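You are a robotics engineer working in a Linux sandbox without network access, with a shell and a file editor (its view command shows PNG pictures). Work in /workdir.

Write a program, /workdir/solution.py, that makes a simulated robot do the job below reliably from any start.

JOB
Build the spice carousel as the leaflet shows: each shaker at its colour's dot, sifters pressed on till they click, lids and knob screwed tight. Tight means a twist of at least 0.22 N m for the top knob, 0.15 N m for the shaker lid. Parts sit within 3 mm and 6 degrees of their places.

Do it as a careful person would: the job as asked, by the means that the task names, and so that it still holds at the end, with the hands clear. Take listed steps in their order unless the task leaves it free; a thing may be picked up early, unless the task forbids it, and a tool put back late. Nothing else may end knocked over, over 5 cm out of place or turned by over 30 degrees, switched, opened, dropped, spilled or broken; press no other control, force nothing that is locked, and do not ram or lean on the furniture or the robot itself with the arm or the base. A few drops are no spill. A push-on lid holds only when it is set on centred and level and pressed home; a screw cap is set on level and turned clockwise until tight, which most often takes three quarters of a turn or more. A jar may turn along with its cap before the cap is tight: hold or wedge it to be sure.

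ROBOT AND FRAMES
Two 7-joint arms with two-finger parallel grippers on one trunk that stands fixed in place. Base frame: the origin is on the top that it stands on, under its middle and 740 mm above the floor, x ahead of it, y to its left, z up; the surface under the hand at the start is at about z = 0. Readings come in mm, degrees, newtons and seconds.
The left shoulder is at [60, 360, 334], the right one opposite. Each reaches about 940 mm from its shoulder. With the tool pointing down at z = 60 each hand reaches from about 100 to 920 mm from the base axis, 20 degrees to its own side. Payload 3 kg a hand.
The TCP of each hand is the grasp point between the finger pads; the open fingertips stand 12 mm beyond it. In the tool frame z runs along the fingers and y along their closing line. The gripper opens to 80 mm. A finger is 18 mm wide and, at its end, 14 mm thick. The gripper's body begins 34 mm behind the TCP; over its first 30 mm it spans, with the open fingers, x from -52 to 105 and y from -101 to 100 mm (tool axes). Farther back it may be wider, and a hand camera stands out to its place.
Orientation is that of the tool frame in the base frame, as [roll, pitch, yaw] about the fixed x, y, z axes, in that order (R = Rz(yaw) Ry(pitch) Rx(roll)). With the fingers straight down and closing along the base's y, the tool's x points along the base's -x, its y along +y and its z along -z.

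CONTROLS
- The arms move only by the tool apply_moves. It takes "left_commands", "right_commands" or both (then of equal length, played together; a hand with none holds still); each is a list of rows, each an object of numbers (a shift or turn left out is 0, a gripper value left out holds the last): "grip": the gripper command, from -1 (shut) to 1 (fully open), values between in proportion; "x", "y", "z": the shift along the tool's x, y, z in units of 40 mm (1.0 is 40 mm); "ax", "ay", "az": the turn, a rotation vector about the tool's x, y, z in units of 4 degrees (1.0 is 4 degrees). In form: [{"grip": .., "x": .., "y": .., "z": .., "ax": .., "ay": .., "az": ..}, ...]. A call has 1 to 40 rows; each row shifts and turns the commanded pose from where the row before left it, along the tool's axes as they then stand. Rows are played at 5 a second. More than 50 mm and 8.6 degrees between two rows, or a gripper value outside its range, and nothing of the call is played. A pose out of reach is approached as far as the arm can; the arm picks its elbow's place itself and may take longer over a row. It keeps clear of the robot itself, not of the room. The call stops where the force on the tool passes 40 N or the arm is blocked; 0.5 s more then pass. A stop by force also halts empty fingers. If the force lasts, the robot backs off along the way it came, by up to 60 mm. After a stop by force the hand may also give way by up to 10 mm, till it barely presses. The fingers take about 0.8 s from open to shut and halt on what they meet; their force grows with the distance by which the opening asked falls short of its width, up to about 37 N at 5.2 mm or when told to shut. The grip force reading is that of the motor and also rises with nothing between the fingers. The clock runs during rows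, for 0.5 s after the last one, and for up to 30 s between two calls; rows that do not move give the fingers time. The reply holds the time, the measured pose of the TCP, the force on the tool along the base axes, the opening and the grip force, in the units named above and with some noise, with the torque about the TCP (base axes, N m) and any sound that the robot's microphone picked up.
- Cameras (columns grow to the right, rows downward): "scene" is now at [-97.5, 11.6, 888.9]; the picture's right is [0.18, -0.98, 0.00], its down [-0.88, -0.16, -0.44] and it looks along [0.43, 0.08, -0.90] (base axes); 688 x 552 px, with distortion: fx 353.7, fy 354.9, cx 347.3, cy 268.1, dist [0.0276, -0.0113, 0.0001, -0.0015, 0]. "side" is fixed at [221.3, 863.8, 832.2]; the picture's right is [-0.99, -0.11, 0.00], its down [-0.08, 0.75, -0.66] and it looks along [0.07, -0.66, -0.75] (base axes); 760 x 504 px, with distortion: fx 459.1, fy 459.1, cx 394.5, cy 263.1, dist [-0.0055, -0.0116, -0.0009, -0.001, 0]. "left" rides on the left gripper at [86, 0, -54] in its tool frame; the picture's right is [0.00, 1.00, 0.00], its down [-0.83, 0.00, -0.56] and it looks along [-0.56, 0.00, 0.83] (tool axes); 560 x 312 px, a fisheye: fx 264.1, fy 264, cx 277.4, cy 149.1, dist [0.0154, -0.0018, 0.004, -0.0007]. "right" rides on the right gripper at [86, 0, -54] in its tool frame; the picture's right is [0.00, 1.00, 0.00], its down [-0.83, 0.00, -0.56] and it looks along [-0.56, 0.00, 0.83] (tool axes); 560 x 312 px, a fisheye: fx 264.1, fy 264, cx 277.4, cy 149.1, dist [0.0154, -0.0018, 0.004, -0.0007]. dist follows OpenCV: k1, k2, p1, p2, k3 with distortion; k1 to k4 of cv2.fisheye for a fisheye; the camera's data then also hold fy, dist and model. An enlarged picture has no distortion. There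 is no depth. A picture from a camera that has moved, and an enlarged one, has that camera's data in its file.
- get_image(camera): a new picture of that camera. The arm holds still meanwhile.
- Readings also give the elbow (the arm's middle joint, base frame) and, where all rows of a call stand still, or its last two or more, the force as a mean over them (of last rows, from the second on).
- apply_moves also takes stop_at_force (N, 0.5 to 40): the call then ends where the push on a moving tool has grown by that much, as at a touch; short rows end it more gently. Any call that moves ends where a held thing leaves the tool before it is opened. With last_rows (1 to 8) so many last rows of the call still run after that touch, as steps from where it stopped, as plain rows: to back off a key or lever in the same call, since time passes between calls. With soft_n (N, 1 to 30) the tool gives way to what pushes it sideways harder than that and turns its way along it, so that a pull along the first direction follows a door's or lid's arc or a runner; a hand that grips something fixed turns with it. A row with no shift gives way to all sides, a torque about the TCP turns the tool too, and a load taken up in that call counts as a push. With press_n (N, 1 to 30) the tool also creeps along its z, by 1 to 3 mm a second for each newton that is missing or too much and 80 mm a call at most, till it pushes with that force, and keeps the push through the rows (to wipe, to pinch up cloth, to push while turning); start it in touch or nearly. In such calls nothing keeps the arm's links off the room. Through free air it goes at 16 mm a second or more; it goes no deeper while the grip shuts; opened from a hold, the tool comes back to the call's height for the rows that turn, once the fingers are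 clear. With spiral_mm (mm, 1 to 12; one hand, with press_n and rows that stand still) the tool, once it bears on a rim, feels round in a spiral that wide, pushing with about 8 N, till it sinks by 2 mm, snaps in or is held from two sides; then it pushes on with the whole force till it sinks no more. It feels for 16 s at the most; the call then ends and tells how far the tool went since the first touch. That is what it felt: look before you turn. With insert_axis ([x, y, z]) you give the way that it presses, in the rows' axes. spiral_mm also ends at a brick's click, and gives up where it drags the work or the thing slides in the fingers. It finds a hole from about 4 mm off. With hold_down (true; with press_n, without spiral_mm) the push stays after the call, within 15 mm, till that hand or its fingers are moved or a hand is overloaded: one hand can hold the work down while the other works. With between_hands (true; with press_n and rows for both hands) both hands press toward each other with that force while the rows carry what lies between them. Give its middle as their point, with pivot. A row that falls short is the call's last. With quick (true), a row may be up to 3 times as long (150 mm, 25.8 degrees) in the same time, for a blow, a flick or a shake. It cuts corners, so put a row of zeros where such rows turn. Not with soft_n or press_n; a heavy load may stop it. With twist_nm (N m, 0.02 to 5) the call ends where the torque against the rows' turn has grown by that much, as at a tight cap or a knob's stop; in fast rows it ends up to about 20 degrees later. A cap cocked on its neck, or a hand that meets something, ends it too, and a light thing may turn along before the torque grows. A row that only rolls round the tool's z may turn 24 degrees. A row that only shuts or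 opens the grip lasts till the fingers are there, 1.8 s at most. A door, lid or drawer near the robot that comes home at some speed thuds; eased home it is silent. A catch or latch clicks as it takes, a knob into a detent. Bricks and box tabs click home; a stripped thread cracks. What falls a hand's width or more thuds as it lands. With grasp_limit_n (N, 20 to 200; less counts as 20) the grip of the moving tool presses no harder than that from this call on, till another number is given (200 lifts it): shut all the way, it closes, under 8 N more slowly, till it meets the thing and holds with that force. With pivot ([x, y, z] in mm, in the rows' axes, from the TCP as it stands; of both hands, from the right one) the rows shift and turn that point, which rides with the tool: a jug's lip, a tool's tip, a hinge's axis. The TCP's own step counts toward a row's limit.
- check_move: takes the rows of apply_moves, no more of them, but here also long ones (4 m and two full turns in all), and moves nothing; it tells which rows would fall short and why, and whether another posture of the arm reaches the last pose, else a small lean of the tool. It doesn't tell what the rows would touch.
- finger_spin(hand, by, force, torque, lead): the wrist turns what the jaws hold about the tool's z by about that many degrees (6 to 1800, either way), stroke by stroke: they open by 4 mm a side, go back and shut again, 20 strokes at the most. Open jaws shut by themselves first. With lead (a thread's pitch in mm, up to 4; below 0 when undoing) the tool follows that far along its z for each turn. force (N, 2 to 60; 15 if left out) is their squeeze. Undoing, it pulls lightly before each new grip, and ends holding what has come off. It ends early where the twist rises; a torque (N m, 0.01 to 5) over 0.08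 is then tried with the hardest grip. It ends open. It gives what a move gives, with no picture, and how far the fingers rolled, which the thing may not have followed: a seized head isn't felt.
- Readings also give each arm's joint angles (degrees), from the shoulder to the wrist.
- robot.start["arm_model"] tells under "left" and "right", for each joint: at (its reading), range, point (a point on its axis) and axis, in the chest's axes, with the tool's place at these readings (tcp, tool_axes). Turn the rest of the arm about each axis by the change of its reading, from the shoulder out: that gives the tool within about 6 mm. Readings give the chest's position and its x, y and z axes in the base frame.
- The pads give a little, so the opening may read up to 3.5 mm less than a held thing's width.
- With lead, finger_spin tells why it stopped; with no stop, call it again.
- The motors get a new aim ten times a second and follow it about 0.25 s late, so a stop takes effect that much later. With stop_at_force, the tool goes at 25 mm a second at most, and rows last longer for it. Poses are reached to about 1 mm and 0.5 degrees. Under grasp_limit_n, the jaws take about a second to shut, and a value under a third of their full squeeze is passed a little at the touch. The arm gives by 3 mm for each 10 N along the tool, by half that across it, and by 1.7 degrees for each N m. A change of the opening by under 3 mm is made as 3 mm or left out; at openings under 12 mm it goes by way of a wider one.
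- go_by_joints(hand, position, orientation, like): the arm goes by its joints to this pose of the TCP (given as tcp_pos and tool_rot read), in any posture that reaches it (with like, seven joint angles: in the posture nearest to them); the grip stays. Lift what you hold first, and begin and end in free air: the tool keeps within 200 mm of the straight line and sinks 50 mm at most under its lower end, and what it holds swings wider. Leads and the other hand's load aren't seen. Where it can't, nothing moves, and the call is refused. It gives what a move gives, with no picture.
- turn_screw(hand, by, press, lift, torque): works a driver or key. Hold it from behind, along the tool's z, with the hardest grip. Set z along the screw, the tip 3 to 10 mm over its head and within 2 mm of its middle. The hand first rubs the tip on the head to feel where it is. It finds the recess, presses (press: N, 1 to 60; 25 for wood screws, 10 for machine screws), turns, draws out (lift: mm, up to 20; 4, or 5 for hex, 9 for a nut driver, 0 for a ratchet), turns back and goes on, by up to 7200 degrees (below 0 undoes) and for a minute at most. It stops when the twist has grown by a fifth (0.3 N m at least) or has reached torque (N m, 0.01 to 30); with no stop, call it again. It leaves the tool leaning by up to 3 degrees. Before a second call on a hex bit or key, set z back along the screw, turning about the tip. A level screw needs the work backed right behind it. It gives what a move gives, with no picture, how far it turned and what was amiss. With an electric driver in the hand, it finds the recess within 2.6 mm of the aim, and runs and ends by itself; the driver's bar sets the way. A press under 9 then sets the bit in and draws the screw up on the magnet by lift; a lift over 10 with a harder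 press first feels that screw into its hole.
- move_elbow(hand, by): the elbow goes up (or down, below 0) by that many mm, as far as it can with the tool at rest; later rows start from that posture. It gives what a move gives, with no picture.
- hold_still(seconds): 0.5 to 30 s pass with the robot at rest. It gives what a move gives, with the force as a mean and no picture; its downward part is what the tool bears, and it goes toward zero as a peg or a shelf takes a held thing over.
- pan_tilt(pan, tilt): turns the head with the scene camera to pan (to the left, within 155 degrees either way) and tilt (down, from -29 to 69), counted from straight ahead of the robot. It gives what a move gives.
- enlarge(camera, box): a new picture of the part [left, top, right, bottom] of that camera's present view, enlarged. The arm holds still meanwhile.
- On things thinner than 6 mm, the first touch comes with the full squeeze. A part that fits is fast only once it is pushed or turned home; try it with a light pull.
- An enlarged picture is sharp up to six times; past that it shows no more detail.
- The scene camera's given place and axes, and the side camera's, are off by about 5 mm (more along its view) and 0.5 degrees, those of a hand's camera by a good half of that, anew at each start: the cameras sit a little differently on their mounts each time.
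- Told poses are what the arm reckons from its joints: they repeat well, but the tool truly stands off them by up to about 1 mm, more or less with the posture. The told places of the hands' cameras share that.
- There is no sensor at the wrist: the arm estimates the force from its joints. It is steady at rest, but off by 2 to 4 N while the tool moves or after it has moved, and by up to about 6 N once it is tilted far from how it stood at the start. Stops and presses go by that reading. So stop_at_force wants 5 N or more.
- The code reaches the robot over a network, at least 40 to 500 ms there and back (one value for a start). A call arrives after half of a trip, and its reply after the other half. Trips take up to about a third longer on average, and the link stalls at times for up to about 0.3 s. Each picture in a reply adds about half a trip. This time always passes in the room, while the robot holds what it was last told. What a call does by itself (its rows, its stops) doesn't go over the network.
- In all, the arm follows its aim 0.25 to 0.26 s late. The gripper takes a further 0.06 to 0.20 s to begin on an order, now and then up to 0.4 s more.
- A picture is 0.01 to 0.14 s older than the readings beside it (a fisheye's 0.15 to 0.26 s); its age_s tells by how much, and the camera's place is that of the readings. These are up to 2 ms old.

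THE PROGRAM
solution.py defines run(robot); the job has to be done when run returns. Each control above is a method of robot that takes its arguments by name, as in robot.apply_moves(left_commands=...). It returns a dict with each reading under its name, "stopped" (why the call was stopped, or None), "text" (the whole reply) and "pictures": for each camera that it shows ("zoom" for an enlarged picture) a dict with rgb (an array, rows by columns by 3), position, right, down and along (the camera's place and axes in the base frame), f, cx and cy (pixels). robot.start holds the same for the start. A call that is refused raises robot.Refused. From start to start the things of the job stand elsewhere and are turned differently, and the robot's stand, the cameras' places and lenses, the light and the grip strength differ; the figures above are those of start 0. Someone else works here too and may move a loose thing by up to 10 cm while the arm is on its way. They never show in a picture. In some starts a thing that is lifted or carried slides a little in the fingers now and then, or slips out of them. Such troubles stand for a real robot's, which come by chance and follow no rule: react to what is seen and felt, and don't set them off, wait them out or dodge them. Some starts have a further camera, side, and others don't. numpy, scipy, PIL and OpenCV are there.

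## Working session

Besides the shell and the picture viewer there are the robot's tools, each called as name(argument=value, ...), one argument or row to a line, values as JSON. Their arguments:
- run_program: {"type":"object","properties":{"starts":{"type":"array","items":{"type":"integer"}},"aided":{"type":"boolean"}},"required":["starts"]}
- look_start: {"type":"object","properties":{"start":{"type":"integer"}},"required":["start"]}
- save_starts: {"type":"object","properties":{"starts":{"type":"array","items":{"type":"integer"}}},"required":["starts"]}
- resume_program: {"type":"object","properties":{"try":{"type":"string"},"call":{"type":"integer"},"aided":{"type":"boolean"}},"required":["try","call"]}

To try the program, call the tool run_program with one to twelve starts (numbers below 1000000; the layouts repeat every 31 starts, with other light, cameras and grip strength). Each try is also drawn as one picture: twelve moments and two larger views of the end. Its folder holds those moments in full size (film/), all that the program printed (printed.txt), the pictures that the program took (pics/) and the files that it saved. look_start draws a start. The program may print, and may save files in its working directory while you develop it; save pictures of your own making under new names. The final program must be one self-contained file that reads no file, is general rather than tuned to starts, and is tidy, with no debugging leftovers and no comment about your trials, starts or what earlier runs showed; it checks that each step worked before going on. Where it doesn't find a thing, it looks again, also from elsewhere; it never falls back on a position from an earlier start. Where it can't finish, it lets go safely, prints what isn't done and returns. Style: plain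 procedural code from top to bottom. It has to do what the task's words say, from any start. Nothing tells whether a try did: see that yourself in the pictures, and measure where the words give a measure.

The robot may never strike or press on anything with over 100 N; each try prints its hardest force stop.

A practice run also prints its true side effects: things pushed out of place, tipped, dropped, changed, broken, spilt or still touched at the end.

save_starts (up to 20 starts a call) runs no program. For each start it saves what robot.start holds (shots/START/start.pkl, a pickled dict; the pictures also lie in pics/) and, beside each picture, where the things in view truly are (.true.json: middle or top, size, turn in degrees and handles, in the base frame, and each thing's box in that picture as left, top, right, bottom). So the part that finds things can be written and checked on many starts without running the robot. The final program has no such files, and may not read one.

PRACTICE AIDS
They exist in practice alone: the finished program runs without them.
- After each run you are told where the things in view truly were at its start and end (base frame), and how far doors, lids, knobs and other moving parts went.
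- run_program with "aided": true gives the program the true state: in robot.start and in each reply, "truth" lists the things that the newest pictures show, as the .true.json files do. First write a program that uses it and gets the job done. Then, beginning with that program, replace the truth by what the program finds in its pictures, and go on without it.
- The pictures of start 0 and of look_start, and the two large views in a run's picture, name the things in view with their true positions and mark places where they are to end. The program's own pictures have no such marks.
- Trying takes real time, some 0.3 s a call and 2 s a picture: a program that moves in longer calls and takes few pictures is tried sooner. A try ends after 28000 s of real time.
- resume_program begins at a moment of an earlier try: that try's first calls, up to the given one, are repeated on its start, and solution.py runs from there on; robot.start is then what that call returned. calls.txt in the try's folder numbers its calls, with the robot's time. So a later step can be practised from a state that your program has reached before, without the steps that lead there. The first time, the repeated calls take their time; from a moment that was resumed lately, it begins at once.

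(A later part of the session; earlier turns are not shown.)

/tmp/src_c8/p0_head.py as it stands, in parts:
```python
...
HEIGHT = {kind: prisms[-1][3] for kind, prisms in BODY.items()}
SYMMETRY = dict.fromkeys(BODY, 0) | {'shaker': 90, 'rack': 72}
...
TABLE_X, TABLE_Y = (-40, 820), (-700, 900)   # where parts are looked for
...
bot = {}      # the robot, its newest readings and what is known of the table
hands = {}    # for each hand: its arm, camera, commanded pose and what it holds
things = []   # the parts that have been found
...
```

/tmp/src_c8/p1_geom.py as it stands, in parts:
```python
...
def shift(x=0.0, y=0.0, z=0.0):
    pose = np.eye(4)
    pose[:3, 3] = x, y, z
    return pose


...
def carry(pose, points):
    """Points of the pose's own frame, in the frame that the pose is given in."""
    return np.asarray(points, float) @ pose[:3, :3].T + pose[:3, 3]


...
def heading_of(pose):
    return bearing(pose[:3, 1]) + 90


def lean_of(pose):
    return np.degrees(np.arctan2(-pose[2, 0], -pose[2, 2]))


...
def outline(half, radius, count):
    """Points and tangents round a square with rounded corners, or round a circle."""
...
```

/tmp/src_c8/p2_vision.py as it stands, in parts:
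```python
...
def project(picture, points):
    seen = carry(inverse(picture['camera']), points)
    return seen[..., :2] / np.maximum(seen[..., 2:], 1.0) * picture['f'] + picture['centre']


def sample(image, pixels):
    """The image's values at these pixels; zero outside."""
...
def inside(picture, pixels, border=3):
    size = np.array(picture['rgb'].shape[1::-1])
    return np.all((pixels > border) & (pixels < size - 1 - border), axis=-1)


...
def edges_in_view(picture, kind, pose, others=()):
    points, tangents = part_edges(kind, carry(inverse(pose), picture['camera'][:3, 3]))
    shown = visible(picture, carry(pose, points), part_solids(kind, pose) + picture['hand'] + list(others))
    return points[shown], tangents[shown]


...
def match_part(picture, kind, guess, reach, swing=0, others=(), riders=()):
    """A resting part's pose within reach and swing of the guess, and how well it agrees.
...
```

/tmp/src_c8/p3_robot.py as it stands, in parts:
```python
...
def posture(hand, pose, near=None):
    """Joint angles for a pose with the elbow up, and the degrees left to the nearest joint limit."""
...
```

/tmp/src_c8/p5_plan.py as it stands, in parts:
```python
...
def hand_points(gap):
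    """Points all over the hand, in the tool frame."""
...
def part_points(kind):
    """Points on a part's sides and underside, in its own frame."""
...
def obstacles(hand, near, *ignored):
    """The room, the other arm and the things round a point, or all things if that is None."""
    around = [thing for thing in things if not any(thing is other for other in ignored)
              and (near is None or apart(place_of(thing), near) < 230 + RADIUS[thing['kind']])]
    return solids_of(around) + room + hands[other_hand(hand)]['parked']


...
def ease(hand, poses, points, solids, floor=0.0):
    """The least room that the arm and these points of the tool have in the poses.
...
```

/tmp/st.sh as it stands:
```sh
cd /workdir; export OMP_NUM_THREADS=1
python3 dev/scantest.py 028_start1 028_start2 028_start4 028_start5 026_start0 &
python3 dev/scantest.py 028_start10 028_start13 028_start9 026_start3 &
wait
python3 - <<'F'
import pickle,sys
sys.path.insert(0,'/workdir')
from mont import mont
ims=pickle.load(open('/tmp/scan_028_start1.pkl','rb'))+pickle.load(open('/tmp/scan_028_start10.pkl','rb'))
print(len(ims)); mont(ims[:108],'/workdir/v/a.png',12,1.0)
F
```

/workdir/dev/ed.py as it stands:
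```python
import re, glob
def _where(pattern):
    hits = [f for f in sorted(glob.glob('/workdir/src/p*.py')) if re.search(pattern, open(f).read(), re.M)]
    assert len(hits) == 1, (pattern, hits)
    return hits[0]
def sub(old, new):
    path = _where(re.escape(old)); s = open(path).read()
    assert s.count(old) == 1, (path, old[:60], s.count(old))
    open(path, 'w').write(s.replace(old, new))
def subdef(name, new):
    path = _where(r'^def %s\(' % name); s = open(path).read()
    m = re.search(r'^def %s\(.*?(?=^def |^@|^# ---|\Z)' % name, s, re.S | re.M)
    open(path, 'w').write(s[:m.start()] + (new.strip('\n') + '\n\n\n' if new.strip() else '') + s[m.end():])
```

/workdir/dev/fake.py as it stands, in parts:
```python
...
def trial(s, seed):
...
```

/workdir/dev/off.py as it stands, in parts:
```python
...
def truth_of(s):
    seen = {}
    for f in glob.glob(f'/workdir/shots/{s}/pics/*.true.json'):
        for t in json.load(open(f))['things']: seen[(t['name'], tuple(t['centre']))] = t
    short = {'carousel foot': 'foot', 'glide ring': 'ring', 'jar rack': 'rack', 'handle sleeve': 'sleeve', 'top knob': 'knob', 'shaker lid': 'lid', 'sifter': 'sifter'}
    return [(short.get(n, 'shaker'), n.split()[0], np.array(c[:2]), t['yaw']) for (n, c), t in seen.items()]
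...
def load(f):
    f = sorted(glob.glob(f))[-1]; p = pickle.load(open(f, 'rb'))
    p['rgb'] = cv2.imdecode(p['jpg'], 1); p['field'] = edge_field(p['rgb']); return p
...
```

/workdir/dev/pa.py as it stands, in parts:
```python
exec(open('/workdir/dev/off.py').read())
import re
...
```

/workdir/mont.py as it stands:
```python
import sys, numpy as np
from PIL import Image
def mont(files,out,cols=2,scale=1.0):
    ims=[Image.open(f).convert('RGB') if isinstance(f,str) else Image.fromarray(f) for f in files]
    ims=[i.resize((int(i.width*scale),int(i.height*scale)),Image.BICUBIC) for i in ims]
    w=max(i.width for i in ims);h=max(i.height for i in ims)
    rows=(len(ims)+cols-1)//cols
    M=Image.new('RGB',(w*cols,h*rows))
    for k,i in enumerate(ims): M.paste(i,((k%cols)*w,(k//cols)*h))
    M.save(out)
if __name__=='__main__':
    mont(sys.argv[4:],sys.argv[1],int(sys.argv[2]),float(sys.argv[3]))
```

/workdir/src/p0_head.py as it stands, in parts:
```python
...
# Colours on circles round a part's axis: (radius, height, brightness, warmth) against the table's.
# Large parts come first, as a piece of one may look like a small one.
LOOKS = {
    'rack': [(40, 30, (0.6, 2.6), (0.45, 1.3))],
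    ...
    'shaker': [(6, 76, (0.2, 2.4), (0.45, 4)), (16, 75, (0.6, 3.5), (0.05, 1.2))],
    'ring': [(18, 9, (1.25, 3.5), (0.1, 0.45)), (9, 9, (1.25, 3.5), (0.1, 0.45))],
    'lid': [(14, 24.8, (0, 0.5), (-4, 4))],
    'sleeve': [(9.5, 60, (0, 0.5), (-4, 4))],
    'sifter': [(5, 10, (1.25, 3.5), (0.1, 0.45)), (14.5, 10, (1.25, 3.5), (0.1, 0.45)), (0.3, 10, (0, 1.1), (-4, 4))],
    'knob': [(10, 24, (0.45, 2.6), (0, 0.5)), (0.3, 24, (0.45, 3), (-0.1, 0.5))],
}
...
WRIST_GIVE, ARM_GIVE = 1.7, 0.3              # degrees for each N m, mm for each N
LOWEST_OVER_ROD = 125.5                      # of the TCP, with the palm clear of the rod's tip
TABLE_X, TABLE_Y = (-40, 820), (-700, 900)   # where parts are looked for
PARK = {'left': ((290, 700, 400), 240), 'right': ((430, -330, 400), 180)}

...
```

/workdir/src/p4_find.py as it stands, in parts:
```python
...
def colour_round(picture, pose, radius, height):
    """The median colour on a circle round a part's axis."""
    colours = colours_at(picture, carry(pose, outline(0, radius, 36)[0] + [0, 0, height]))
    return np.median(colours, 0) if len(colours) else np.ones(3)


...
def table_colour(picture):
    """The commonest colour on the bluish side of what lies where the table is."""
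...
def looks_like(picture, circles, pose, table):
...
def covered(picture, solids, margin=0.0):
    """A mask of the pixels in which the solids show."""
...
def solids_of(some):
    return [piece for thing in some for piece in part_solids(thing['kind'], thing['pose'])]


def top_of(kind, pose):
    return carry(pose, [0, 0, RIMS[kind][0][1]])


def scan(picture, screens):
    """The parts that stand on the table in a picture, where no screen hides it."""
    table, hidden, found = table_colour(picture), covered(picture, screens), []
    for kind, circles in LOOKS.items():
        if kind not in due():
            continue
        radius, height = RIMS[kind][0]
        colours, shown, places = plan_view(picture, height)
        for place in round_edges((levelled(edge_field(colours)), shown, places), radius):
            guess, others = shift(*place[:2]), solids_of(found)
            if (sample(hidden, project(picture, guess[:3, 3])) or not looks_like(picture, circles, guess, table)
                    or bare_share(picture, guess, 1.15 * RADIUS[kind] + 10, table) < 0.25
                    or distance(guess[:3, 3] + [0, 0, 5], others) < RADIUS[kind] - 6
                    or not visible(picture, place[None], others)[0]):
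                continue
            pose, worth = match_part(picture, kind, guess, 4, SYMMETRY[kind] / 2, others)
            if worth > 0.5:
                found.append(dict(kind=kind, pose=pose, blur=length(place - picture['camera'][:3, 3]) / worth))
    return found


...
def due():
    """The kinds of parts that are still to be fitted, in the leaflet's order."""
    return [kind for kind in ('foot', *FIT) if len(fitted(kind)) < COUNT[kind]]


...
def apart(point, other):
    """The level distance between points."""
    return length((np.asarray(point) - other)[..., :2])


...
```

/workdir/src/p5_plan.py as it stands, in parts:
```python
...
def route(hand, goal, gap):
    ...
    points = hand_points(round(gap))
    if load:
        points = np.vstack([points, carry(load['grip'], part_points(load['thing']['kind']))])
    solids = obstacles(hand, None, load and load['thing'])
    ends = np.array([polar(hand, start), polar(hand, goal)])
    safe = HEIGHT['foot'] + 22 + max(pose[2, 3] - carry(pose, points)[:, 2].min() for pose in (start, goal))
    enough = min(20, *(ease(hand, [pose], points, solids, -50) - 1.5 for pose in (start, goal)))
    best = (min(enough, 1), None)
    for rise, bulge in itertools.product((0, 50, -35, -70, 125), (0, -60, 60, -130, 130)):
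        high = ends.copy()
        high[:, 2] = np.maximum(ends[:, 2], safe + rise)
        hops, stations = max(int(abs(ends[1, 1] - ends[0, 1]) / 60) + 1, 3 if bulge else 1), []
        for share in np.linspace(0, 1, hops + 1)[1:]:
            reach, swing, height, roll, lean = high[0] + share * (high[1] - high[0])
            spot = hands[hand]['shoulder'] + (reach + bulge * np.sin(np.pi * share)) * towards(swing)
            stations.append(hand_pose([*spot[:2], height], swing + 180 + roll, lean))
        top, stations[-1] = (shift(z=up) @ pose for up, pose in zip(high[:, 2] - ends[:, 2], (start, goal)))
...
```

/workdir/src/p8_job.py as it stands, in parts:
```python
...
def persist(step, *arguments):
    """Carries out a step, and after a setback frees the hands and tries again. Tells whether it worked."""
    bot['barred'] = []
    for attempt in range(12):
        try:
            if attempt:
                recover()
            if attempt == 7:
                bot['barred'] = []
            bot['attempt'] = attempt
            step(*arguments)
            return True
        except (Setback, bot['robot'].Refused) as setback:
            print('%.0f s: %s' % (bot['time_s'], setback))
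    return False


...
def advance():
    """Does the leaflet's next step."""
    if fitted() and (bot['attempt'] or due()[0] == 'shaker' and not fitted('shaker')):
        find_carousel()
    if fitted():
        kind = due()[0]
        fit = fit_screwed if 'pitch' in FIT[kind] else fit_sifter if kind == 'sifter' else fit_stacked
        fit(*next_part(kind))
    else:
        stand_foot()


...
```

View /workdir/v/a.png

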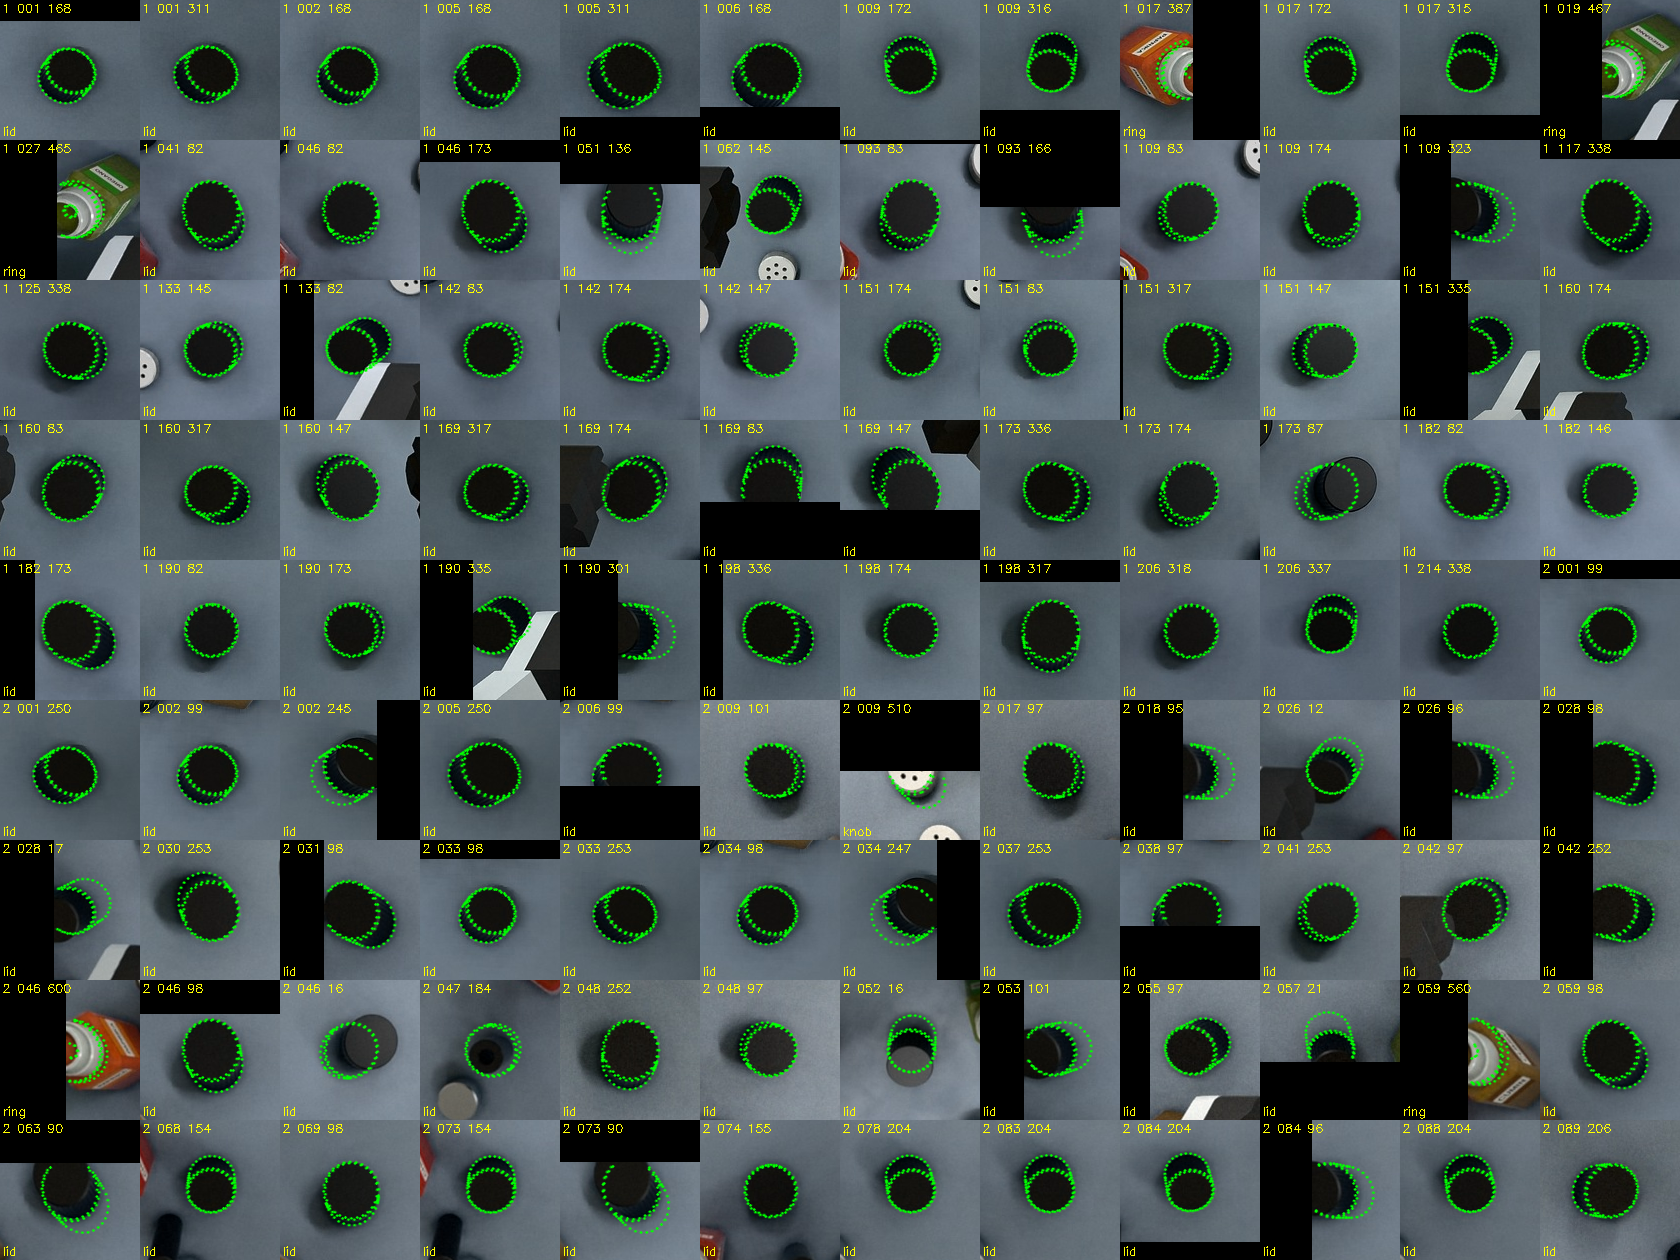

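```bash
cd /workdir && cat > /tmp/ed1.py <<'E'
exec(open('/workdir/dev/ed.py').read())
sub("""    'lid': [(14, 24.8, (0, 0.5), (-4, 4))],""","""    'lid': [(14, 24.8, (0, 0.5), (-4, 4)), (18.5, 24.8, (0, 0.5), (-4, 4))],""")
sub("""            pose, worth = match_part(picture, kind, guess, 4, SYMMETRY[kind] / 2, others)
            if worth > 0.5:
""","""            pose, worth = match_part(picture, kind, guess, 22 if kind == 'lid' else 4, SYMMETRY[kind] / 2, others)
            rim = carry(pose, outline(0, min(1.25 * radius, 35), 12)[0] + [0, 0, height])
            if worth > 0.5 and inside(picture, project(picture, rim)).all():
""")
E
python3 /tmp/ed1.py && cat > dev/scantest.py <<'E'
# runs scan on the saved wide pictures and compares each find with the consensus of its run
exec(open('/workdir/dev/off.py').read())
import collections
runs=sys.argv[1:]
tp=collections.Counter(); fp=[]
for run in runs:
    finds=[]
    for f in sorted(glob.glob(f'/workdir/runs/{run}/e*_wide.pkl'))[:70]:
        p=load(f)
        if 'room' not in p: continue
        things[:]=[dict(kind=k,pose=q,fitted=True) for k,q in p['fitted']]
        for new in scan(p,p['room'][:6]+p['room'][7:]+p['hand']+solids_of(things)): finds.append((f,'tool' in p,new))
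    for f,byhand,new in finds:
        xy=new['pose'][:2,3]
        near=np.array([o['pose'][:2,3] for _,h,o in finds if o['kind']==new['kind'] and h==byhand and apart(o['pose'][:2,3],xy)<30])
        d=apart(np.median(near,0),xy)
        if (d<(6 if byhand else 20)) and (len(near)>1 or not byhand): tp[new['kind']]+=1
        else: fp.append((run,f,new,d))
print(dict(tp),len(fp))
ims=[]
for run,f,new,d in fp:
    p=load(f); im=p['rgb'].copy(); kind=new['kind']
    for u in project(p,carry(new['pose'],edges_in_view(p,kind,new['pose'])[0][::3])): cv2.circle(im,(int(u[0]*16),int(u[1]*16)),12,(0,255,0),-1,cv2.LINE_AA,4)
    x,y=project(p,top_of(kind,new['pose'])).astype(int); h=70
    im=cv2.copyMakeBorder(im,300,300,300,300,cv2.BORDER_CONSTANT)[y+300-h:y+300+h,x+300-h:x+300+h].copy()
    cv2.putText(im,'%s %s %d'%(run[9:],f.split('/')[-1][1:4],d),(2,12),0,0.4,(255,255,0),1); cv2.putText(im,kind,(2,135),0,0.4,(255,255,0),1)
    ims.append(im)
pickle.dump(ims,open('/tmp/scan_%s.pkl'%runs[0],'wb'))
E
time bash /tmp/st.sh
```

```text
{'sifter': 216, 'foot': 64, 'ring': 59, 'lid': 306, 'sleeve': 33, 'shaker': 140, 'knob': 50, 'rack': 25} 11
{'lid': 416, 'sifter': 320, 'foot': 93, 'shaker': 243, 'ring': 70, 'sleeve': 88, 'knob': 80, 'rack': 19} 13
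24
real	4m37.643s
user	7m23.742s
sys	0m8.451s
```

View /workdir/v/a.png

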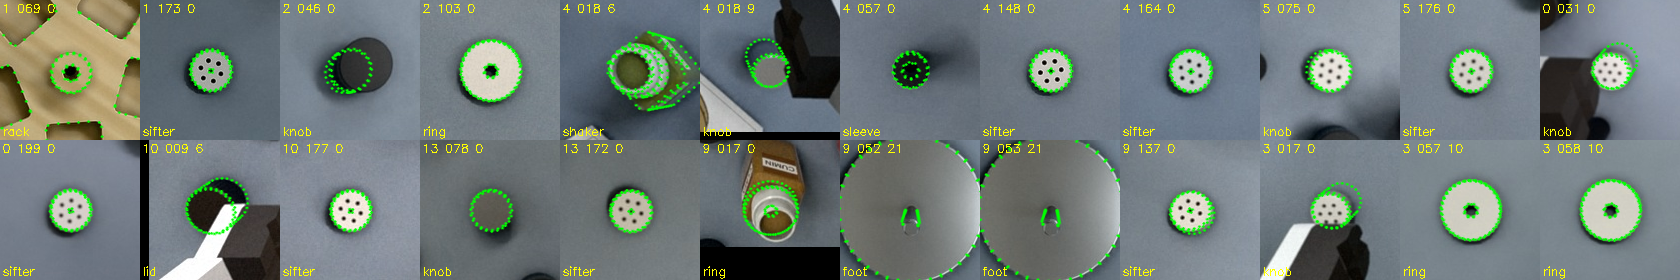

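```bash
cd /workdir && cat > /tmp/hole.py <<'E'
exec(open('/workdir/dev/off.py').read())
out={'sifter':[],'knob':[]}
for run in ['028_start1','028_start2','028_start4','028_start5','026_start0','028_start10','028_start13','028_start9','026_start3']:
    s=int(run.split('start')[1]); truth=truth_of(s%31)
    for f in sorted(glob.glob(f'/workdir/runs/{run}/e*_wide.pkl'))[:30]:
        p=load(f); table=table_colour(p)
        for k,q in p['items']:
            if k in out and min([apart(t[2],q[:2,3]) for t in truth if t[0]==k] or [99])<15 and inside(p,project(p,top_of(k,q)),30):
                pose,w=match_part(p,k,q,12,0,[])
                if w>0.6 and not sample(covered(p,p['hand']),project(p,top_of(k,pose))):
                    h=HEIGHT[k]
                    out[k].append([colour_round(p,pose,r,h).mean()/table.mean() for r in (0.3,5,10,14.5)]+['tool' in p])
for k,v in out.items():
    v=np.array(v); print(k,len(v))
    for name,x in (('centre',v[:,0]),('r5',v[:,1]),('r14',v[:,3]),('ratio',v[:,0]/v[:,1])): print('  ',name,np.percentile(x,[0,1,5,25,50,75,95,99,100]))
E
OMP_NUM_THREADS=1 python3 /tmp/hole.py
```

```text
sifter 247
   centre [0.02 0.03 0.04 0.07 0.13 0.28 0.56 0.69 0.83]
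   r5 [1.47 1.52 1.63 1.88 2.   2.09 2.31 2.42 2.67]
   r14 [1.48 1.55 1.65 1.89 2.   2.09 2.31 2.42 2.64]
   ratio [0.01 0.01 0.02 0.04 0.07 0.14 0.27 0.32 0.36]
knob 75
   centre [0.87 0.87 0.88 1.01 1.16 1.2  1.3  1.39 1.56]
   r5 [0.87 0.87 0.89 0.99 1.17 1.2  1.3  1.39 1.55]
   r14 [0.86 0.87 0.89 1.   1.16 1.2  1.3  1.39 1.53]
   ratio [0.98 0.98 0.99 1.   1.   1.01 1.02 1.03 1.03]
```

```bash
cd /workdir && cat > /tmp/ed1.py <<'E'
exec(open('/workdir/dev/ed.py').read())
sub("""# Large parts come first, as a piece of one may look like a small one.
""","""# Large parts come first, as a piece of one may look like a small one. A third circle needs the exact place.
""")
sub("""    'ring': [(18, 9, (1.25, 3.5), (0.1, 0.45)), (9, 9, (1.25, 3.5), (0.1, 0.45))],""",
"""    'ring': [(18, 9, (1.25, 3.5), (0.1, 0.45)), (9, 9, (1.25, 3.5), (0.1, 0.45)), (23, 9, (1.25, 3.5), (0.1, 0.45))],""")
sub("""    'knob': [(10, 24, (0.45, 2.6), (0, 0.5)), (0.3, 24, (0.45, 3), (-0.1, 0.5))],""",
"""    'knob': [(10, 24, (0.45, 2.6), (0, 0.5)), (5, 24, (0.45, 2.6), (0, 0.5)), (0.3, 24, (0.65, 3), (-0.1, 0.5))],""")
sub("not looks_like(picture, circles, guess, table)\n","not looks_like(picture, circles[:2], guess, table)\n")
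sub("""            if worth > 0.5 and inside(picture, project(picture, rim)).all():
""","""            if worth > 0.5 and inside(picture, project(picture, rim)).all() and looks_like(picture, circles[2:], pose, table):
""")
E
python3 /tmp/ed1.py && time bash /tmp/st.sh
```

```text
{'sifter': 217, 'foot': 64, 'ring': 59, 'lid': 306, 'sleeve': 33, 'shaker': 140, 'knob': 50, 'rack': 25} 10
{'lid': 416, 'sifter': 322, 'foot': 93, 'shaker': 243, 'ring': 70, 'sleeve': 88, 'knob': 80, 'rack': 19} 10
20
real	4m46.817s
user	7m47.236s
sys	0m8.524s
```

View /workdir/v/a.png

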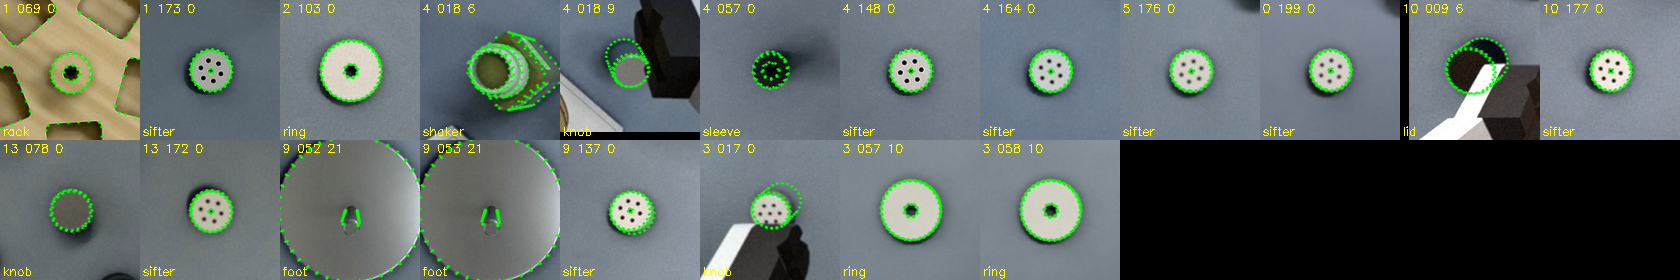

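```bash
cd /workdir && cat > /tmp/ed1.py <<'E'
exec(open('/workdir/dev/ed.py').read())
sub("""    \"\"\"Does the leaflet's next step.\"\"\"
""","""    \"\"\"Does the leaflet's next step.\"\"\"
    things[:] = [thing for thing in things if thing['fitted'] or thing['kind'] in due()]
""")
sub("""    bot['barred'] = []
    for attempt in range(12):
        try:
""","""    bot['barred'], deadline = [], bot['time_s'] + PATIENCE
    for attempt in itertools.takewhile(lambda _: bot['time_s'] < deadline, range(12)):
        try:
""")
sub("""TABLE_X, TABLE_Y""","""PATIENCE = 1500                              # seconds, after which a step is not tried anew
TABLE_X, TABLE_Y""") if False else None
sub("""LOWEST_OVER_ROD = 125.5                      # of the TCP, with the palm clear of the rod's tip
""","""LOWEST_OVER_ROD = 125.5                      # of the TCP, with the palm clear of the rod's tip
PATIENCE = 1500                              # seconds, after which a step is not tried anew
""")
E
python3 /tmp/ed1.py; cat dev/fake.py
```

```text
#!/usr/bin/env python3
"""fake.py STATE_START SEED...: runs the planner on a kinematic stand-in for the robot"""
import sys, copy, os, io, contextlib
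exec(open('/workdir/dev/off.py').read())
class Refused(Exception): pass
W = dict(truth=[], log=[], calls=0)
def setpose(h, T, joints):
    bot[h + '_tcp_pos'] = T[:3, 3].tolist(); bot[h + '_tool_rot'] = Rotation.from_matrix(T[:3, :3]).as_euler('xyz', degrees=True).tolist()
    bot[h + '_joint angles'] = joints.tolist()
def call(control, **k):
    W['calls'] += 1; bot['time_s'] += 1; bot['stopped'] = None
    if control == 'go_by_joints':
        setpose(k['hand'], pose_of(k['position'], k['orientation']), np.array(k['like']))
    if control == 'apply_moves':
        h = 'left' if 'left_commands' in k else 'right'; T = tool(h); j = joints_of(h)
        for r in k[h + '_commands']:
            T = T @ shift(*[40 * r.get(a, 0) for a in 'xyz']) @ turn(*[4 * r.get(a, 0) for a in ('ax', 'ay', 'az')])
            if 'grip' in r: bot[h + '_finger_gap'] = (r['grip'] + 1) * 40 or W.get('width', 0)
        j, spare = posture(h, T, j)
        if spare < -1: W['log'].append('LIMIT %s %s %.0f' % (h, T[:3, 3].round(), spare))
        setpose(h, T, j)
    return bot
def snap(hand, point, radius): return dict(point=np.array(point), radius=radius)
def scene_snap(point, radius): return dict(point=np.array(point), radius=radius)
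def take_in(p):
    for t in W['truth']:
        if not t['fitted'] and apart(place_of(t), p['point']) < 200:
            t['seen'] = bot['time_s']
            if not any(t is o for o in things): things.append(t)
    bot['time_s'] += 0.1
def locate(hand, thing, reach, swing=0):
    bot['picture'] = None; W['last'] = thing
    return thing['pose'].copy(), 0.8
def fit_in_hand(picture, kind, pose, reach): return pose, 0.8
def snap_load(*a): return None
def read_label(*a): return W['last']['name']
def read_dots(*a): return dict(zip(DOTS, range(5)))
def clicked(): return True
def look_at_seats(*a): pass
def screw_down(hand, seat, stroke, free): W["strokes"].append(int(stroke)); return 9999
_put = put_down
def put_down(hand, spot):
    t = hands[hand]['load']['thing']; W['moves'].append('%s%s>%s' % (t['kind'], place_of(t)[:2].astype(int), seat_pose(spot)[:2, 3].astype(int))); _put(hand, spot)
_take = take
def take(hand, thing, grasp):
    W['width'] = width_in(thing['kind'], inverse(grasp) @ thing['pose'])
    if has_fallen(thing['pose']): W['moves'].append('LYING %s %s lean %.0f roll %.0f w %.0f' % (thing['kind'], hand, lean_of(grasp), np.degrees(np.arcsin(grasp[2, 1])), W['width']))
    _take(hand, thing, grasp)
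_let = let_go
def let_go(hand, *a):
    if abs(lean_of(tool(hand))) > 35: W['moves'].append('DOWN lean %.0f J %s' % (lean_of(tool(hand)), joints_of(hand).round()))
    _let(hand, *a)
def topple(rng, kind):
    x = [t for t in loose(kind)][0]
    others = solids_of(t for t in things if t is not x) + room
    for k in range(500):
        pose = lying_pose(kind, place_of(x) + rng.normal(0, 45, 3), rng.uniform(0, 360), rng.choice([0, 45]) * (kind == 'shaker'))
        if distance(carry(pose, part_points(kind)), others).min() > 2: x['pose'] = pose; return
def state(s):
    d = sorted(glob.glob('/workdir/runs/01[78]_start%d' % s))[-1]
    for f in sorted(glob.glob(d + '/state_c*.pkl')):
        st = pickle.load(open(f, 'rb'))
        if len(st[0]) >= 20 and st[3].get('site') is None and st[1]['right']['mount'].any(): best = st
    return best, d
def trial(s, seed):
    (t, h, r, b, _, start), d = state(s)
    class R: pass
    robot = R(); robot.start = start; robot.Refused = Refused
    set_up(robot); map_room(load(d + '/e*_overview.pkl')); bot['stopped'] = None
    for hand in HANDS:
        T = hand_pose(*PARK[hand]); setpose(hand, T, posture(hand, T)[0]); hands[hand]['aim'] = T
    rng = np.random.default_rng(seed); names = iter(DOTS); placed = []; left = dict(COUNT)
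    for x in sorted(t, key=lambda x: (-RADIUS[x['kind']], x['blur'])):
        if not left[x['kind']]: continue
        left[x['kind']] -= 1
        for k in range(300 if seed else 0):
            p = place_of(x) * [1, 1, 0] + np.r_[rng.normal(0, 50 + k / 5, 2), 0]
            tb = bot['table']; R_ = RADIUS[x['kind']]
            if (distance(p + [0, 0, 20], room) > R_ + 12 and 80 < p[0] < tb['back'] - R_ - 30 and tb['right'] + R_ + 30 < p[1] < tb['left'] - R_ - 30
                    and distance(p + [0, 0, 120], room[2:3]) > R_ and all(apart(p, place_of(o)) > R_ + RADIUS[o['kind']] + 25 for o in placed)):
                x['pose'] = shift(*p) @ turn(z=rng.uniform(0, 360)); break
        x['pose'][2, 3] = 0; x['seen'] = 0
        if x['kind'] == 'shaker': x['name'] = next(names)
        placed.append(x)
    W.update(truth=placed, log=[], moves=[], strokes=[], calls=0); things[:] = placed
    t0 = time.time(); out = io.StringIO()
    with contextlib.redirect_stdout(out):
        F = os.environ.get('F')
        while due() and persist(advance):
            if F and due() and due()[0] == {'sleeve': 'sleeve', 'knob': 'knob'}.get(F, 'shaker') and len(fitted('shaker')) in ((0,) if F in ('sleeve', 'knob') else (3,)):
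                W['moves'] = []; topple(rng, F)
                ok = persist(gather); print('x: fallen %s %s' % (ok, [place_of(t).round() for t in fallen()])); break
        persist(withdraw)
    msgs = [l.split(': ', 1)[1] for l in out.getvalue().splitlines()]
    print(s, seed, '' if os.environ.get('F') else 'DUE %s %s' % (due()[0], [place_of(x)[:2].round() for x in loose(due()[0])]) if due() else 'ok', '%.0fs' % (time.time() - t0), 'site', bot['site'] is not None and bot['site'][:2].round(), 'moves', len(W['moves']), 'strokes', W['strokes'], {m: msgs.count(m) for m in msgs}, W['log'][:3], flush=True)
    if os.environ.get('V'): print(W['moves'])
if __name__ == '__main__':
    for a in sys.argv[1:]:
        s, seed = map(int, a.split(':')); trial(s, seed)
```

```bash
cd /workdir && sed -i "s#set_up(robot); map_room(load(d + '/e\*_overview.pkl')); bot\['stopped'\] = None#set_up(robot); ov = load(d + '/e*_overview.pkl'); ov['camera'] = b['head_error'] @ ov['camera']; map_room(ov); map_clutter(ov, t); bot['stopped'] = None#" dev/fake.py && export OMP_NUM_THREADS=1 && (timeout 560 python3 dev/fake.py 0:0 1:0 2:0 3:0 0:1 1:1 2:1 3:1 0:2 1:2 > /tmp/f1.txt 2>&1 & timeout 560 python3 dev/fake.py 5:0 6:0 7:0 8:0 5:1 6:1 7:1 8:1 5:2 6:2 > /tmp/f2.txt 2>&1; wait); cat /tmp/f1.txt /tmp/f2.txt
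```

```text
0 0 ok 49s site [320. 140.] moves 6 strokes [240, 100, 100, 100, 70, 40] {} []
1 0 ok 82s site [320. 160.] moves 8 strokes [240, 100, 100, 70, 100, 40] {'no clear way for the left hand': 3} []
2 0 ok 105s site [260.  80.] moves 11 strokes [240, 100, 100, 70, 100, 30] {'no clear way for the right hand': 1, 'no clear way for the left hand': 2} []
3 0 ok 40s site [355. 146.] moves 2 strokes [240, 100, 100, 100, 100, 40] {} []
0 1 DUE shaker [array([ 503., -301.]), array([700., -80.])] 75s site [380. 100.] moves 6 strokes [240] {'no way to take the shaker': 12} []
1 1 ok 57s site [320. 140.] moves 6 strokes [240, 100, 100, 100, 70, 40] {} []
2 1 ok 76s site [280. 100.] moves 8 strokes [240, 100, 100, 100, 80, 30] {'no clear way for the left hand': 1} []
3 1 ok 46s site [300. 120.] moves 3 strokes [240, 70, 100, 100, 100, 40] {'no clear way for the left hand': 1} []
5 0 ok 76s site [340. 200.] moves 6 strokes [130, 70, 100, 100, 100, 40] {'no clear way for the left hand': 4} []
6 0 ok 40s site [280. 120.] moves 3 strokes [240, 70, 100, 100, 100, 30] {'no clear way for the right hand': 1} []
7 0 ok 66s site [320. 160.] moves 6 strokes [240, 100, 70, 100, 100, 40] {} []
8 0 ok 50s site [340. 160.] moves 5 strokes [240, 100, 70, 100, 100, 40] {'no clear way for the right hand': 1} []
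5 1 DUE foot [array([255., 237.])] 28s site [320. 160.] moves 4 strokes [] {'no clear way for the left hand': 24} []
6 1 ok 45s site [320. 140.] moves 5 strokes [240, 100, 100, 70, 100, 40] {'no clear way for the left hand': 1} []
7 1 ok 76s site [380. 180.] moves 8 strokes [240, 60, 100, 100, 100, 50] {'no clear way for the right hand': 2} []
8 1 ok 44s site [380. 180.] moves 3 strokes [240, 100, 100, 100, 100, 50] {} []
5 2 ok 43s site [340. 160.] moves 4 strokes [240, 100, 70, 100, 100, 40] {} []
6 2 ok 41s site [320. 140.] moves 3 strokes [240, 100, 100, 70, 100, 40] {} []
```

```bash
cd /workdir && cat > /tmp/nw.py <<'E'
import sys
args=sys.argv[1:]; sys.argv=sys.argv[:1]
exec(open('/workdir/dev/fake.py').read().replace("if __name__ == '__main__':","if 0:"))
import traceback
def hs(pose): return '(%.0f %.0f %.0f h%.0f l%.0f)' % (*pose[:3, 3], heading_of(pose), lean_of(pose))
_route=route; seen=set()
def route(hand,goal,gap):
    try: return _route(hand,goal,gap)
    except Setback:
        start, load = hands[hand]['aim'], hands[hand]['load']
        key=hs(start)+hs(goal)
        if key not in seen:
            seen.add(key)
            points = hand_points(round(gap))
            if load: points = np.vstack([points, carry(load['grip'], part_points(load['thing']['kind']))])
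            solids = obstacles(hand, None, load and load['thing'])
            safe = HEIGHT['foot'] + 22 + max(pose[2, 3] - carry(pose, points)[:, 2].min() for pose in (start, goal))
            def col(pose): return [round(ease(hand,[shift(z=z-pose[2,3])@pose],points,solids,-50)) for z in np.arange(pose[2,3],safe+60,35)]
            print(hand,[f.name for f in traceback.extract_stack()[-6:-1]],load and load['thing']['kind'],hs(start),'->',hs(goal),'safe %.0f'%safe,col(start),col(goal),posture(hand,start)[0].round(),posture(hand,goal)[0].round(),file=sys.stderr)
        raise
for a in args:
    s, seed = map(int, a.split(':')); trial(s, seed)
E
export OMP_NUM_THREADS=1; (python3 /tmp/nw.py 5:1 1:0 5:0 > /tmp/f1.txt 2>&1 & python3 /tmp/nw.py 2:0 7:1 6:0 > /tmp/f2.txt 2>&1; wait); cat /tmp/f1.txt /tmp/f2.txt
```

```text
left ['stand_foot', 'look_round', 'travel', 'park', 'cross_to'] None (600 -160 85 h10 l-0) -> (290 700 400 h240 l-0) safe 190 [25, 25, 25, 25, 25] [] [  44.   54.    0.   73.   -0.   54. -126.] [-56. -27.   0. 136.   0.  71.   4.]
left ['stand_foot', 'look_round', 'travel', 'park', 'cross_to'] None (600 -160 135 h10 l-0) -> (290 700 400 h240 l-0) safe 190 [25, 25, 25, 25] [] [  44.   49.    0.   73.   -0.   58. -126.] [-56. -27.   0. 136.   0.  71.   4.]
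left ['stand_foot', 'look_round', 'travel', 'park', 'cross_to'] None (600 -160 185 h10 l0) -> (290 700 400 h240 l-0) safe 190 [25, 25] [] [  44.   45.    0.   72.   -0.   62. -126.] [-56. -27.   0. 136.   0.  71.   4.]
left ['stand_foot', 'look_round', 'travel', 'park', 'cross_to'] None (600 -160 235 h10 l0) -> (290 700 400 h240 l-0) safe 190 [25] [] [  44.   43.    0.   70.   -0.   68. -126.] [-56. -27.   0. 136.   0.  71.   4.]
5 1 DUE foot [array([255., 237.])] 27s site [320. 160.] moves 4 strokes [] {'no clear way for the left hand': 24} []
left ['carry_to', 'take', 'take', 'travel', 'cross_to'] None (290 700 400 h240 l-0) -> (272 -312 90 h-10 l-12) safe 192 [] [19, 14, 18, 25, 31] [-56. -27.   0. 135.  -0.  71.   4.] [  74.   43.    0.   94.  -17.   40. -103.]
left ['carry_to', 'take', 'take', 'travel', 'cross_to'] None (290 700 400 h240 l-0) -> (282 -300 90 h-70 l-12) safe 192 [] [19, 22, 8, -16, -28] [-56. -27.   0. 135.  -0.  71.   4.] [  71.   40.    0.  102.   -1.   26. -178.]
left ['carry_to', 'take', 'take', 'travel', 'cross_to'] None (290 700 400 h240 l-0) -> (282 -300 90 h110 l12) safe 192 [] [19, 22, 8, 0, -4] [-56. -27.   0. 135.  -0.  71.   4.] [ 71.  40.   0. 102.  -1.  26.   2.]
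1 0 ok 73s site [320. 160.] moves 8 strokes [240, 100, 100, 70, 100, 40] {'no clear way for the left hand': 3} []
left ['carry_to', 'take', 'take', 'travel', 'cross_to'] None (290 700 400 h240 l-0) -> (295 -332 90 h20 l-12) safe 192 [] [21, 22, 8, 6, 5] [-56. -27.   0. 136.   0.  71.   4.] [ 74.  50.   0.  79. -15.  53. -77.]
left ['carry_to', 'take', 'take', 'travel', 'cross_to'] None (290 700 400 h240 l-0) -> (295 -322 90 h-20 l-12) safe 192 [] [40, 23, 8, 7, 7] [-56. -27.   0. 136.   0.  71.   4.] [  72.   45.    0.   91.  -15.   38. -116.]
left ['carry_to', 'take', 'take', 'travel', 'cross_to'] None (290 700 400 h240 l-0) -> (295 -322 90 h160 l12) safe 192 [] [25, 23, 8, 7, 7] [-56. -27.   0. 136.   0.  71.   4.] [ 72.  45.   0.  91. -15.  38.  64.]
left ['carry_to', 'take', 'take', 'travel', 'cross_to'] None (290 700 400 h240 l-0) -> (296 -334 90 h210 l12) safe 192 [] [13, 15, 5, 3, -4] [-56. -27.   0. 136.   0.  71.   4.] [ 74.  52.   0.  75. -14.  57. 112.]
5 0 ok 65s site [340. 200.] moves 6 strokes [130, 70, 100, 100, 100, 40] {'no clear way for the left hand': 4} []
right ['fit_stacked', 'take', 'take', 'travel', 'cross_to'] None (264 272 247 h124 l-42) -> (234 361 80 h0 l25) safe 193 [38] [24, 25, 23, 5, -5] [ 67.  19.   0. 113.  61.  40.  77.] [  71.   59.    0.   63.   26.   68. -121.]
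left ['carry_to', 'take', 'take', 'travel', 'cross_to'] None (290 700 400 h240 l-0) -> (290 -303 90 h30 l-12) safe 192 [] [28, 22, 8, 2, -4] [-56. -27.   0. 136.   0.  71.   4.] [ 73.  46.   0.  86. -15.  52. -67.]
left ['carry_to', 'take', 'take', 'travel', 'cross_to'] None (290 700 400 h240 l-0) -> (289 -293 90 h-10 l-12) safe 192 [] [36, 32, 20, 19, 19] [-56. -27.   0. 136.   0.  71.   4.] [  72.   41.    0.   97.  -18.   37. -104.]
2 0 ok 96s site [260.  80.] moves 11 strokes [240, 100, 100, 70, 100, 30] {'no clear way for the right hand': 1, 'no clear way for the left hand': 2} []
right ['fit_stacked', 'take', 'take', 'travel', 'cross_to'] None (284 251 247 h122 l-42) -> (250 323 80 h-41 l25) safe 193 [40] [40, 40, 31, 18, 13] [ 65.  17.   0. 116.  62.  39.  76.] [ 71.  44.   0.  94.  39.  39. -98.]
right ['advance', 'fit_screwed', 'bring', 'travel', 'cross_to'] lid (202 186 88 h224 l20) -> (446 180 177 h60 l20) safe 200 [13, 16, -10, -22, -23] [12, 34, 35] [ 72.  24.   0. 130. -51.  12.  77.] [  55.   42.    0.   76.   -2.   82. -184.]
7 1 ok 64s site [380. 180.] moves 8 strokes [240, 60, 100, 100, 100, 50] {'no clear way for the right hand': 2} []
right ['fit_stacked', 'take', 'take', 'travel', 'cross_to'] None (317 304 269 h162 l-25) -> (281 316 124 h-50 l-0) safe 193 [] [10, 10, 13, 16] [63. 35.  0. 78. 26. 73. 72.] [ 72.  42.   0.  87.  -0.  51. -58.]
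6 0 ok 35s site [280. 120.] moves 3 strokes [240, 70, 100, 100, 100, 30] {'no clear way for the right hand': 1} []
```

```bash
cd /workdir && cat > /tmp/ed1.py <<'E'
exec(open('/workdir/dev/ed.py').read())
sub("itertools.product((0, 50, -35, -70, 125), (0, -60, 60, -130, 130))","itertools.product((0, 50, -35, -70, 125, 220), (0, -60, 60, -130, 130, -240))")
E
python3 /tmp/ed1.py; export OMP_NUM_THREADS=1; (timeout 570 python3 /tmp/nw.py 5:1 0:2 1:2 2:2 3:2 7:2 8:2 0:3 1:3 > /tmp/f1.txt 2>&1 & timeout 570 python3 /tmp/nw.py 2:3 3:3 5:3 6:3 7:3 8:3 0:4 1:4 2:4 > /tmp/f2.txt 2>&1; wait); cat /tmp/f1.txt /tmp/f2.txt | cut -c1-250
```

```text
right ['fit_screwed', 'take', 'take', 'travel', 'cross_to'] None (125 91 269 h130 l-25) -> (100 96 88 h270 l20) safe 193 [] [8, -15, 16, 18, 22] [ 79. -16.   0. 151.  36.  35. 100.] [ 80.  15.   0. 155. -18. -11.   9.]
5 1 ok 59s site [320. 160.] moves 7 strokes [240, 100, 70, 70, 100, 40] {'no clear way for the right hand': 1} []
right ['fit_sifter', 'take', 'take', 'travel', 'cross_to'] None (87 113 269 h135 l-25) -> (92 134 78 h-10 l28) safe 193 [] [10, 9, -1, -7, -12] [ 84. -13.   0. 147.  36.  34. 101.] [  81.   21.    0.  134.   52.   37. -134.]
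left ['carry_to', 'take', 'take', 'travel', 'cross_to'] None (290 700 400 h240 l-0) -> (255 -296 84 h31 l-0) safe 190 [] [29, 23, 8, 3, 3] [-56. -27.   0. 136.  -0.  71.   4.] [ 73.  42.   0.  95.  -0.  43. -76.]
left ['carry_to', 'take', 'take', 'travel', 'cross_to'] None (290 700 400 h240 l-0) -> (255 -296 84 h-9 l-0) safe 190 [] [29, 23, 8, 6, 6] [-56. -27.   0. 136.  -0.  71.   4.] [  73.   42.    0.   95.   -0.   43. -116.]
left ['carry_to', 'take', 'take', 'travel', 'cross_to'] None (290 700 400 h240 l-0) -> (255 -296 84 h161 l-0) safe 190 [] [13, 23, 8, 6, 6] [-56. -27.   0. 136.  -0.  71.   4.] [73. 42.  0. 95. -0. 43. 54.]
0 2 ok 74s site [320. 140.] moves 9 strokes [240, 100, 80, 100, 70, 40] {'no clear way for the right hand': 1, 'no clear way for the left hand': 3} []
left ['carry_to', 'take', 'take', 'travel', 'cross_to'] None (290 700 400 h240 l-0) -> (278 -270 90 h23 l-12) safe 192 [] [28, 20, 19, 20, 14] [-56. -27.   0. 135.  -0.  71.   4.] [ 73.  39.   0.  98. -17.  45. -72.]
1 2 ok 59s site [340. 200.] moves 6 strokes [240, 100, 70, 100, 100, 40] {'no clear way for the left hand': 1} []
2 2 ok 54s site [300. 140.] moves 9 strokes [240, 100, 100, 70, 100, 40] {} []
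left ['fit_sifter', 'take', 'take', 'travel', 'cross_to'] None (290 700 400 h240 l-0) -> (275 -336 78 h52 l28) safe 193 [] [40, 20, -14, -48, -54] [-56. -27.   0. 136.   0.  71.   4.] [ 70.  46.   0.  92.  44.  35. -94.]
3 2 ok 40s site [320. 140.] moves 3 strokes [240, 100, 70, 100, 70, 40] {'no clear way for the left hand': 1} []
7 2 ok 67s site [340. 200.] moves 10 strokes [240, 70, 100, 100, 100, 40] {} []
8 2 ok 59s site [340. 180.] moves 6 strokes [140, 100, 70, 100, 100, 40] {} []
left ['carry_to', 'take', 'take', 'travel', 'cross_to'] None (290 700 400 h240 l-0) -> (276 -385 90 h-53 l-12) safe 192 [] [13, 13, 11, -16, -33] [-56. -27.   0. 136.  -0.  71.   4.] [  74.   53.    0.   77.   -7.   39. -154.]
0 3 ok 53s site [320. 160.] moves 6 strokes [240, 100, 100, 100, 70, 40] {'no clear way for the left hand': 1} []
1 3 ok 97s site [320. 160.] moves 8 strokes [240, 100, 70, 100, 100, 40] {} []
2 3 ok 58s site [260.  80.] moves 6 strokes [240, 70, 100, 100, 100, 30] {} []
3 3 ok 47s site [380. 100.] moves 4 strokes [240, 100, 100, 100, 100, 40] {} []
5 3 ok 45s site [340. 180.] moves 4 strokes [240, 70, 100, 100, 100, 40] {} []
6 3 ok 43s site [320. 140.] moves 6 strokes [240, 100, 70, 100, 70, 40] {} []
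7 3 ok 50s site [320. 140.] moves 4 strokes [240, 100, 70, 100, 100, 40] {} ['LIMIT right [284. -35.  84.] -90']
8 3 ok 43s site [440. -80.] moves 4 strokes [240, 100, 100, 100, 100, 100] {} []
left ['carry_to', 'take', 'take', 'travel', 'cross_to'] None (290 700 400 h240 l-0) -> (255 -340 84 h34 l-0) safe 190 [] [13, 15, 5, 3, 3] [-56. -27.   0. 136.  -0.  71.   4.] [ 74.  49.   0.  82.  -0.  49. -72.]
left ['carry_to', 'take', 'take', 'travel', 'cross_to'] None (290 700 400 h240 l-0) -> (255 -340 84 h-6 l-0) safe 190 [] [13, 15, 5, 3, 3] [-56. -27.   0. 136.  -0.  71.   4.] [  74.   49.    0.   82.   -0.   49. -112.]
left ['carry_to', 'take', 'take', 'travel', 'cross_to'] None (290 700 400 h240 l-0) -> (293 -323 74 h204 l-35) safe 193 [] [40, 29, 0, -32, -67, -102] [-56. -27.   0. 136.  -0.  71.   4.] [64. 52.  0. 80. 43. 58. 62.]
left ['confirm', 'look_round', 'travel', 'park', 'cross_to'] None (481 -339 80 h240 l-35) -> (290 700 400 h240 l-0) safe 193 [20, 22, 9, -16, -25] [] [54. 64.  0. 60. 44. 49. 87.] [-56. -27.   0. 136.  -0.  71.   4.]
0 4 ok 51s site [360. 220.] moves 5 strokes [240, 70, 100, 100, 100, 40] {'no clear way for the left hand': 4} ['LIMIT right [380. 283. 183.] -1', 'LIMIT right [380. 283. 193.] -1']
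1 4 DUE sifter [array([460., 640.])] 123s site [320. 140.] moves 43 strokes [240] {'no way to bring the sifter to its place': 12} []
2 4 ok 80s site [320. 140.] moves 7 strokes [160, 100, 100, 100, 70, 40] {} []
```

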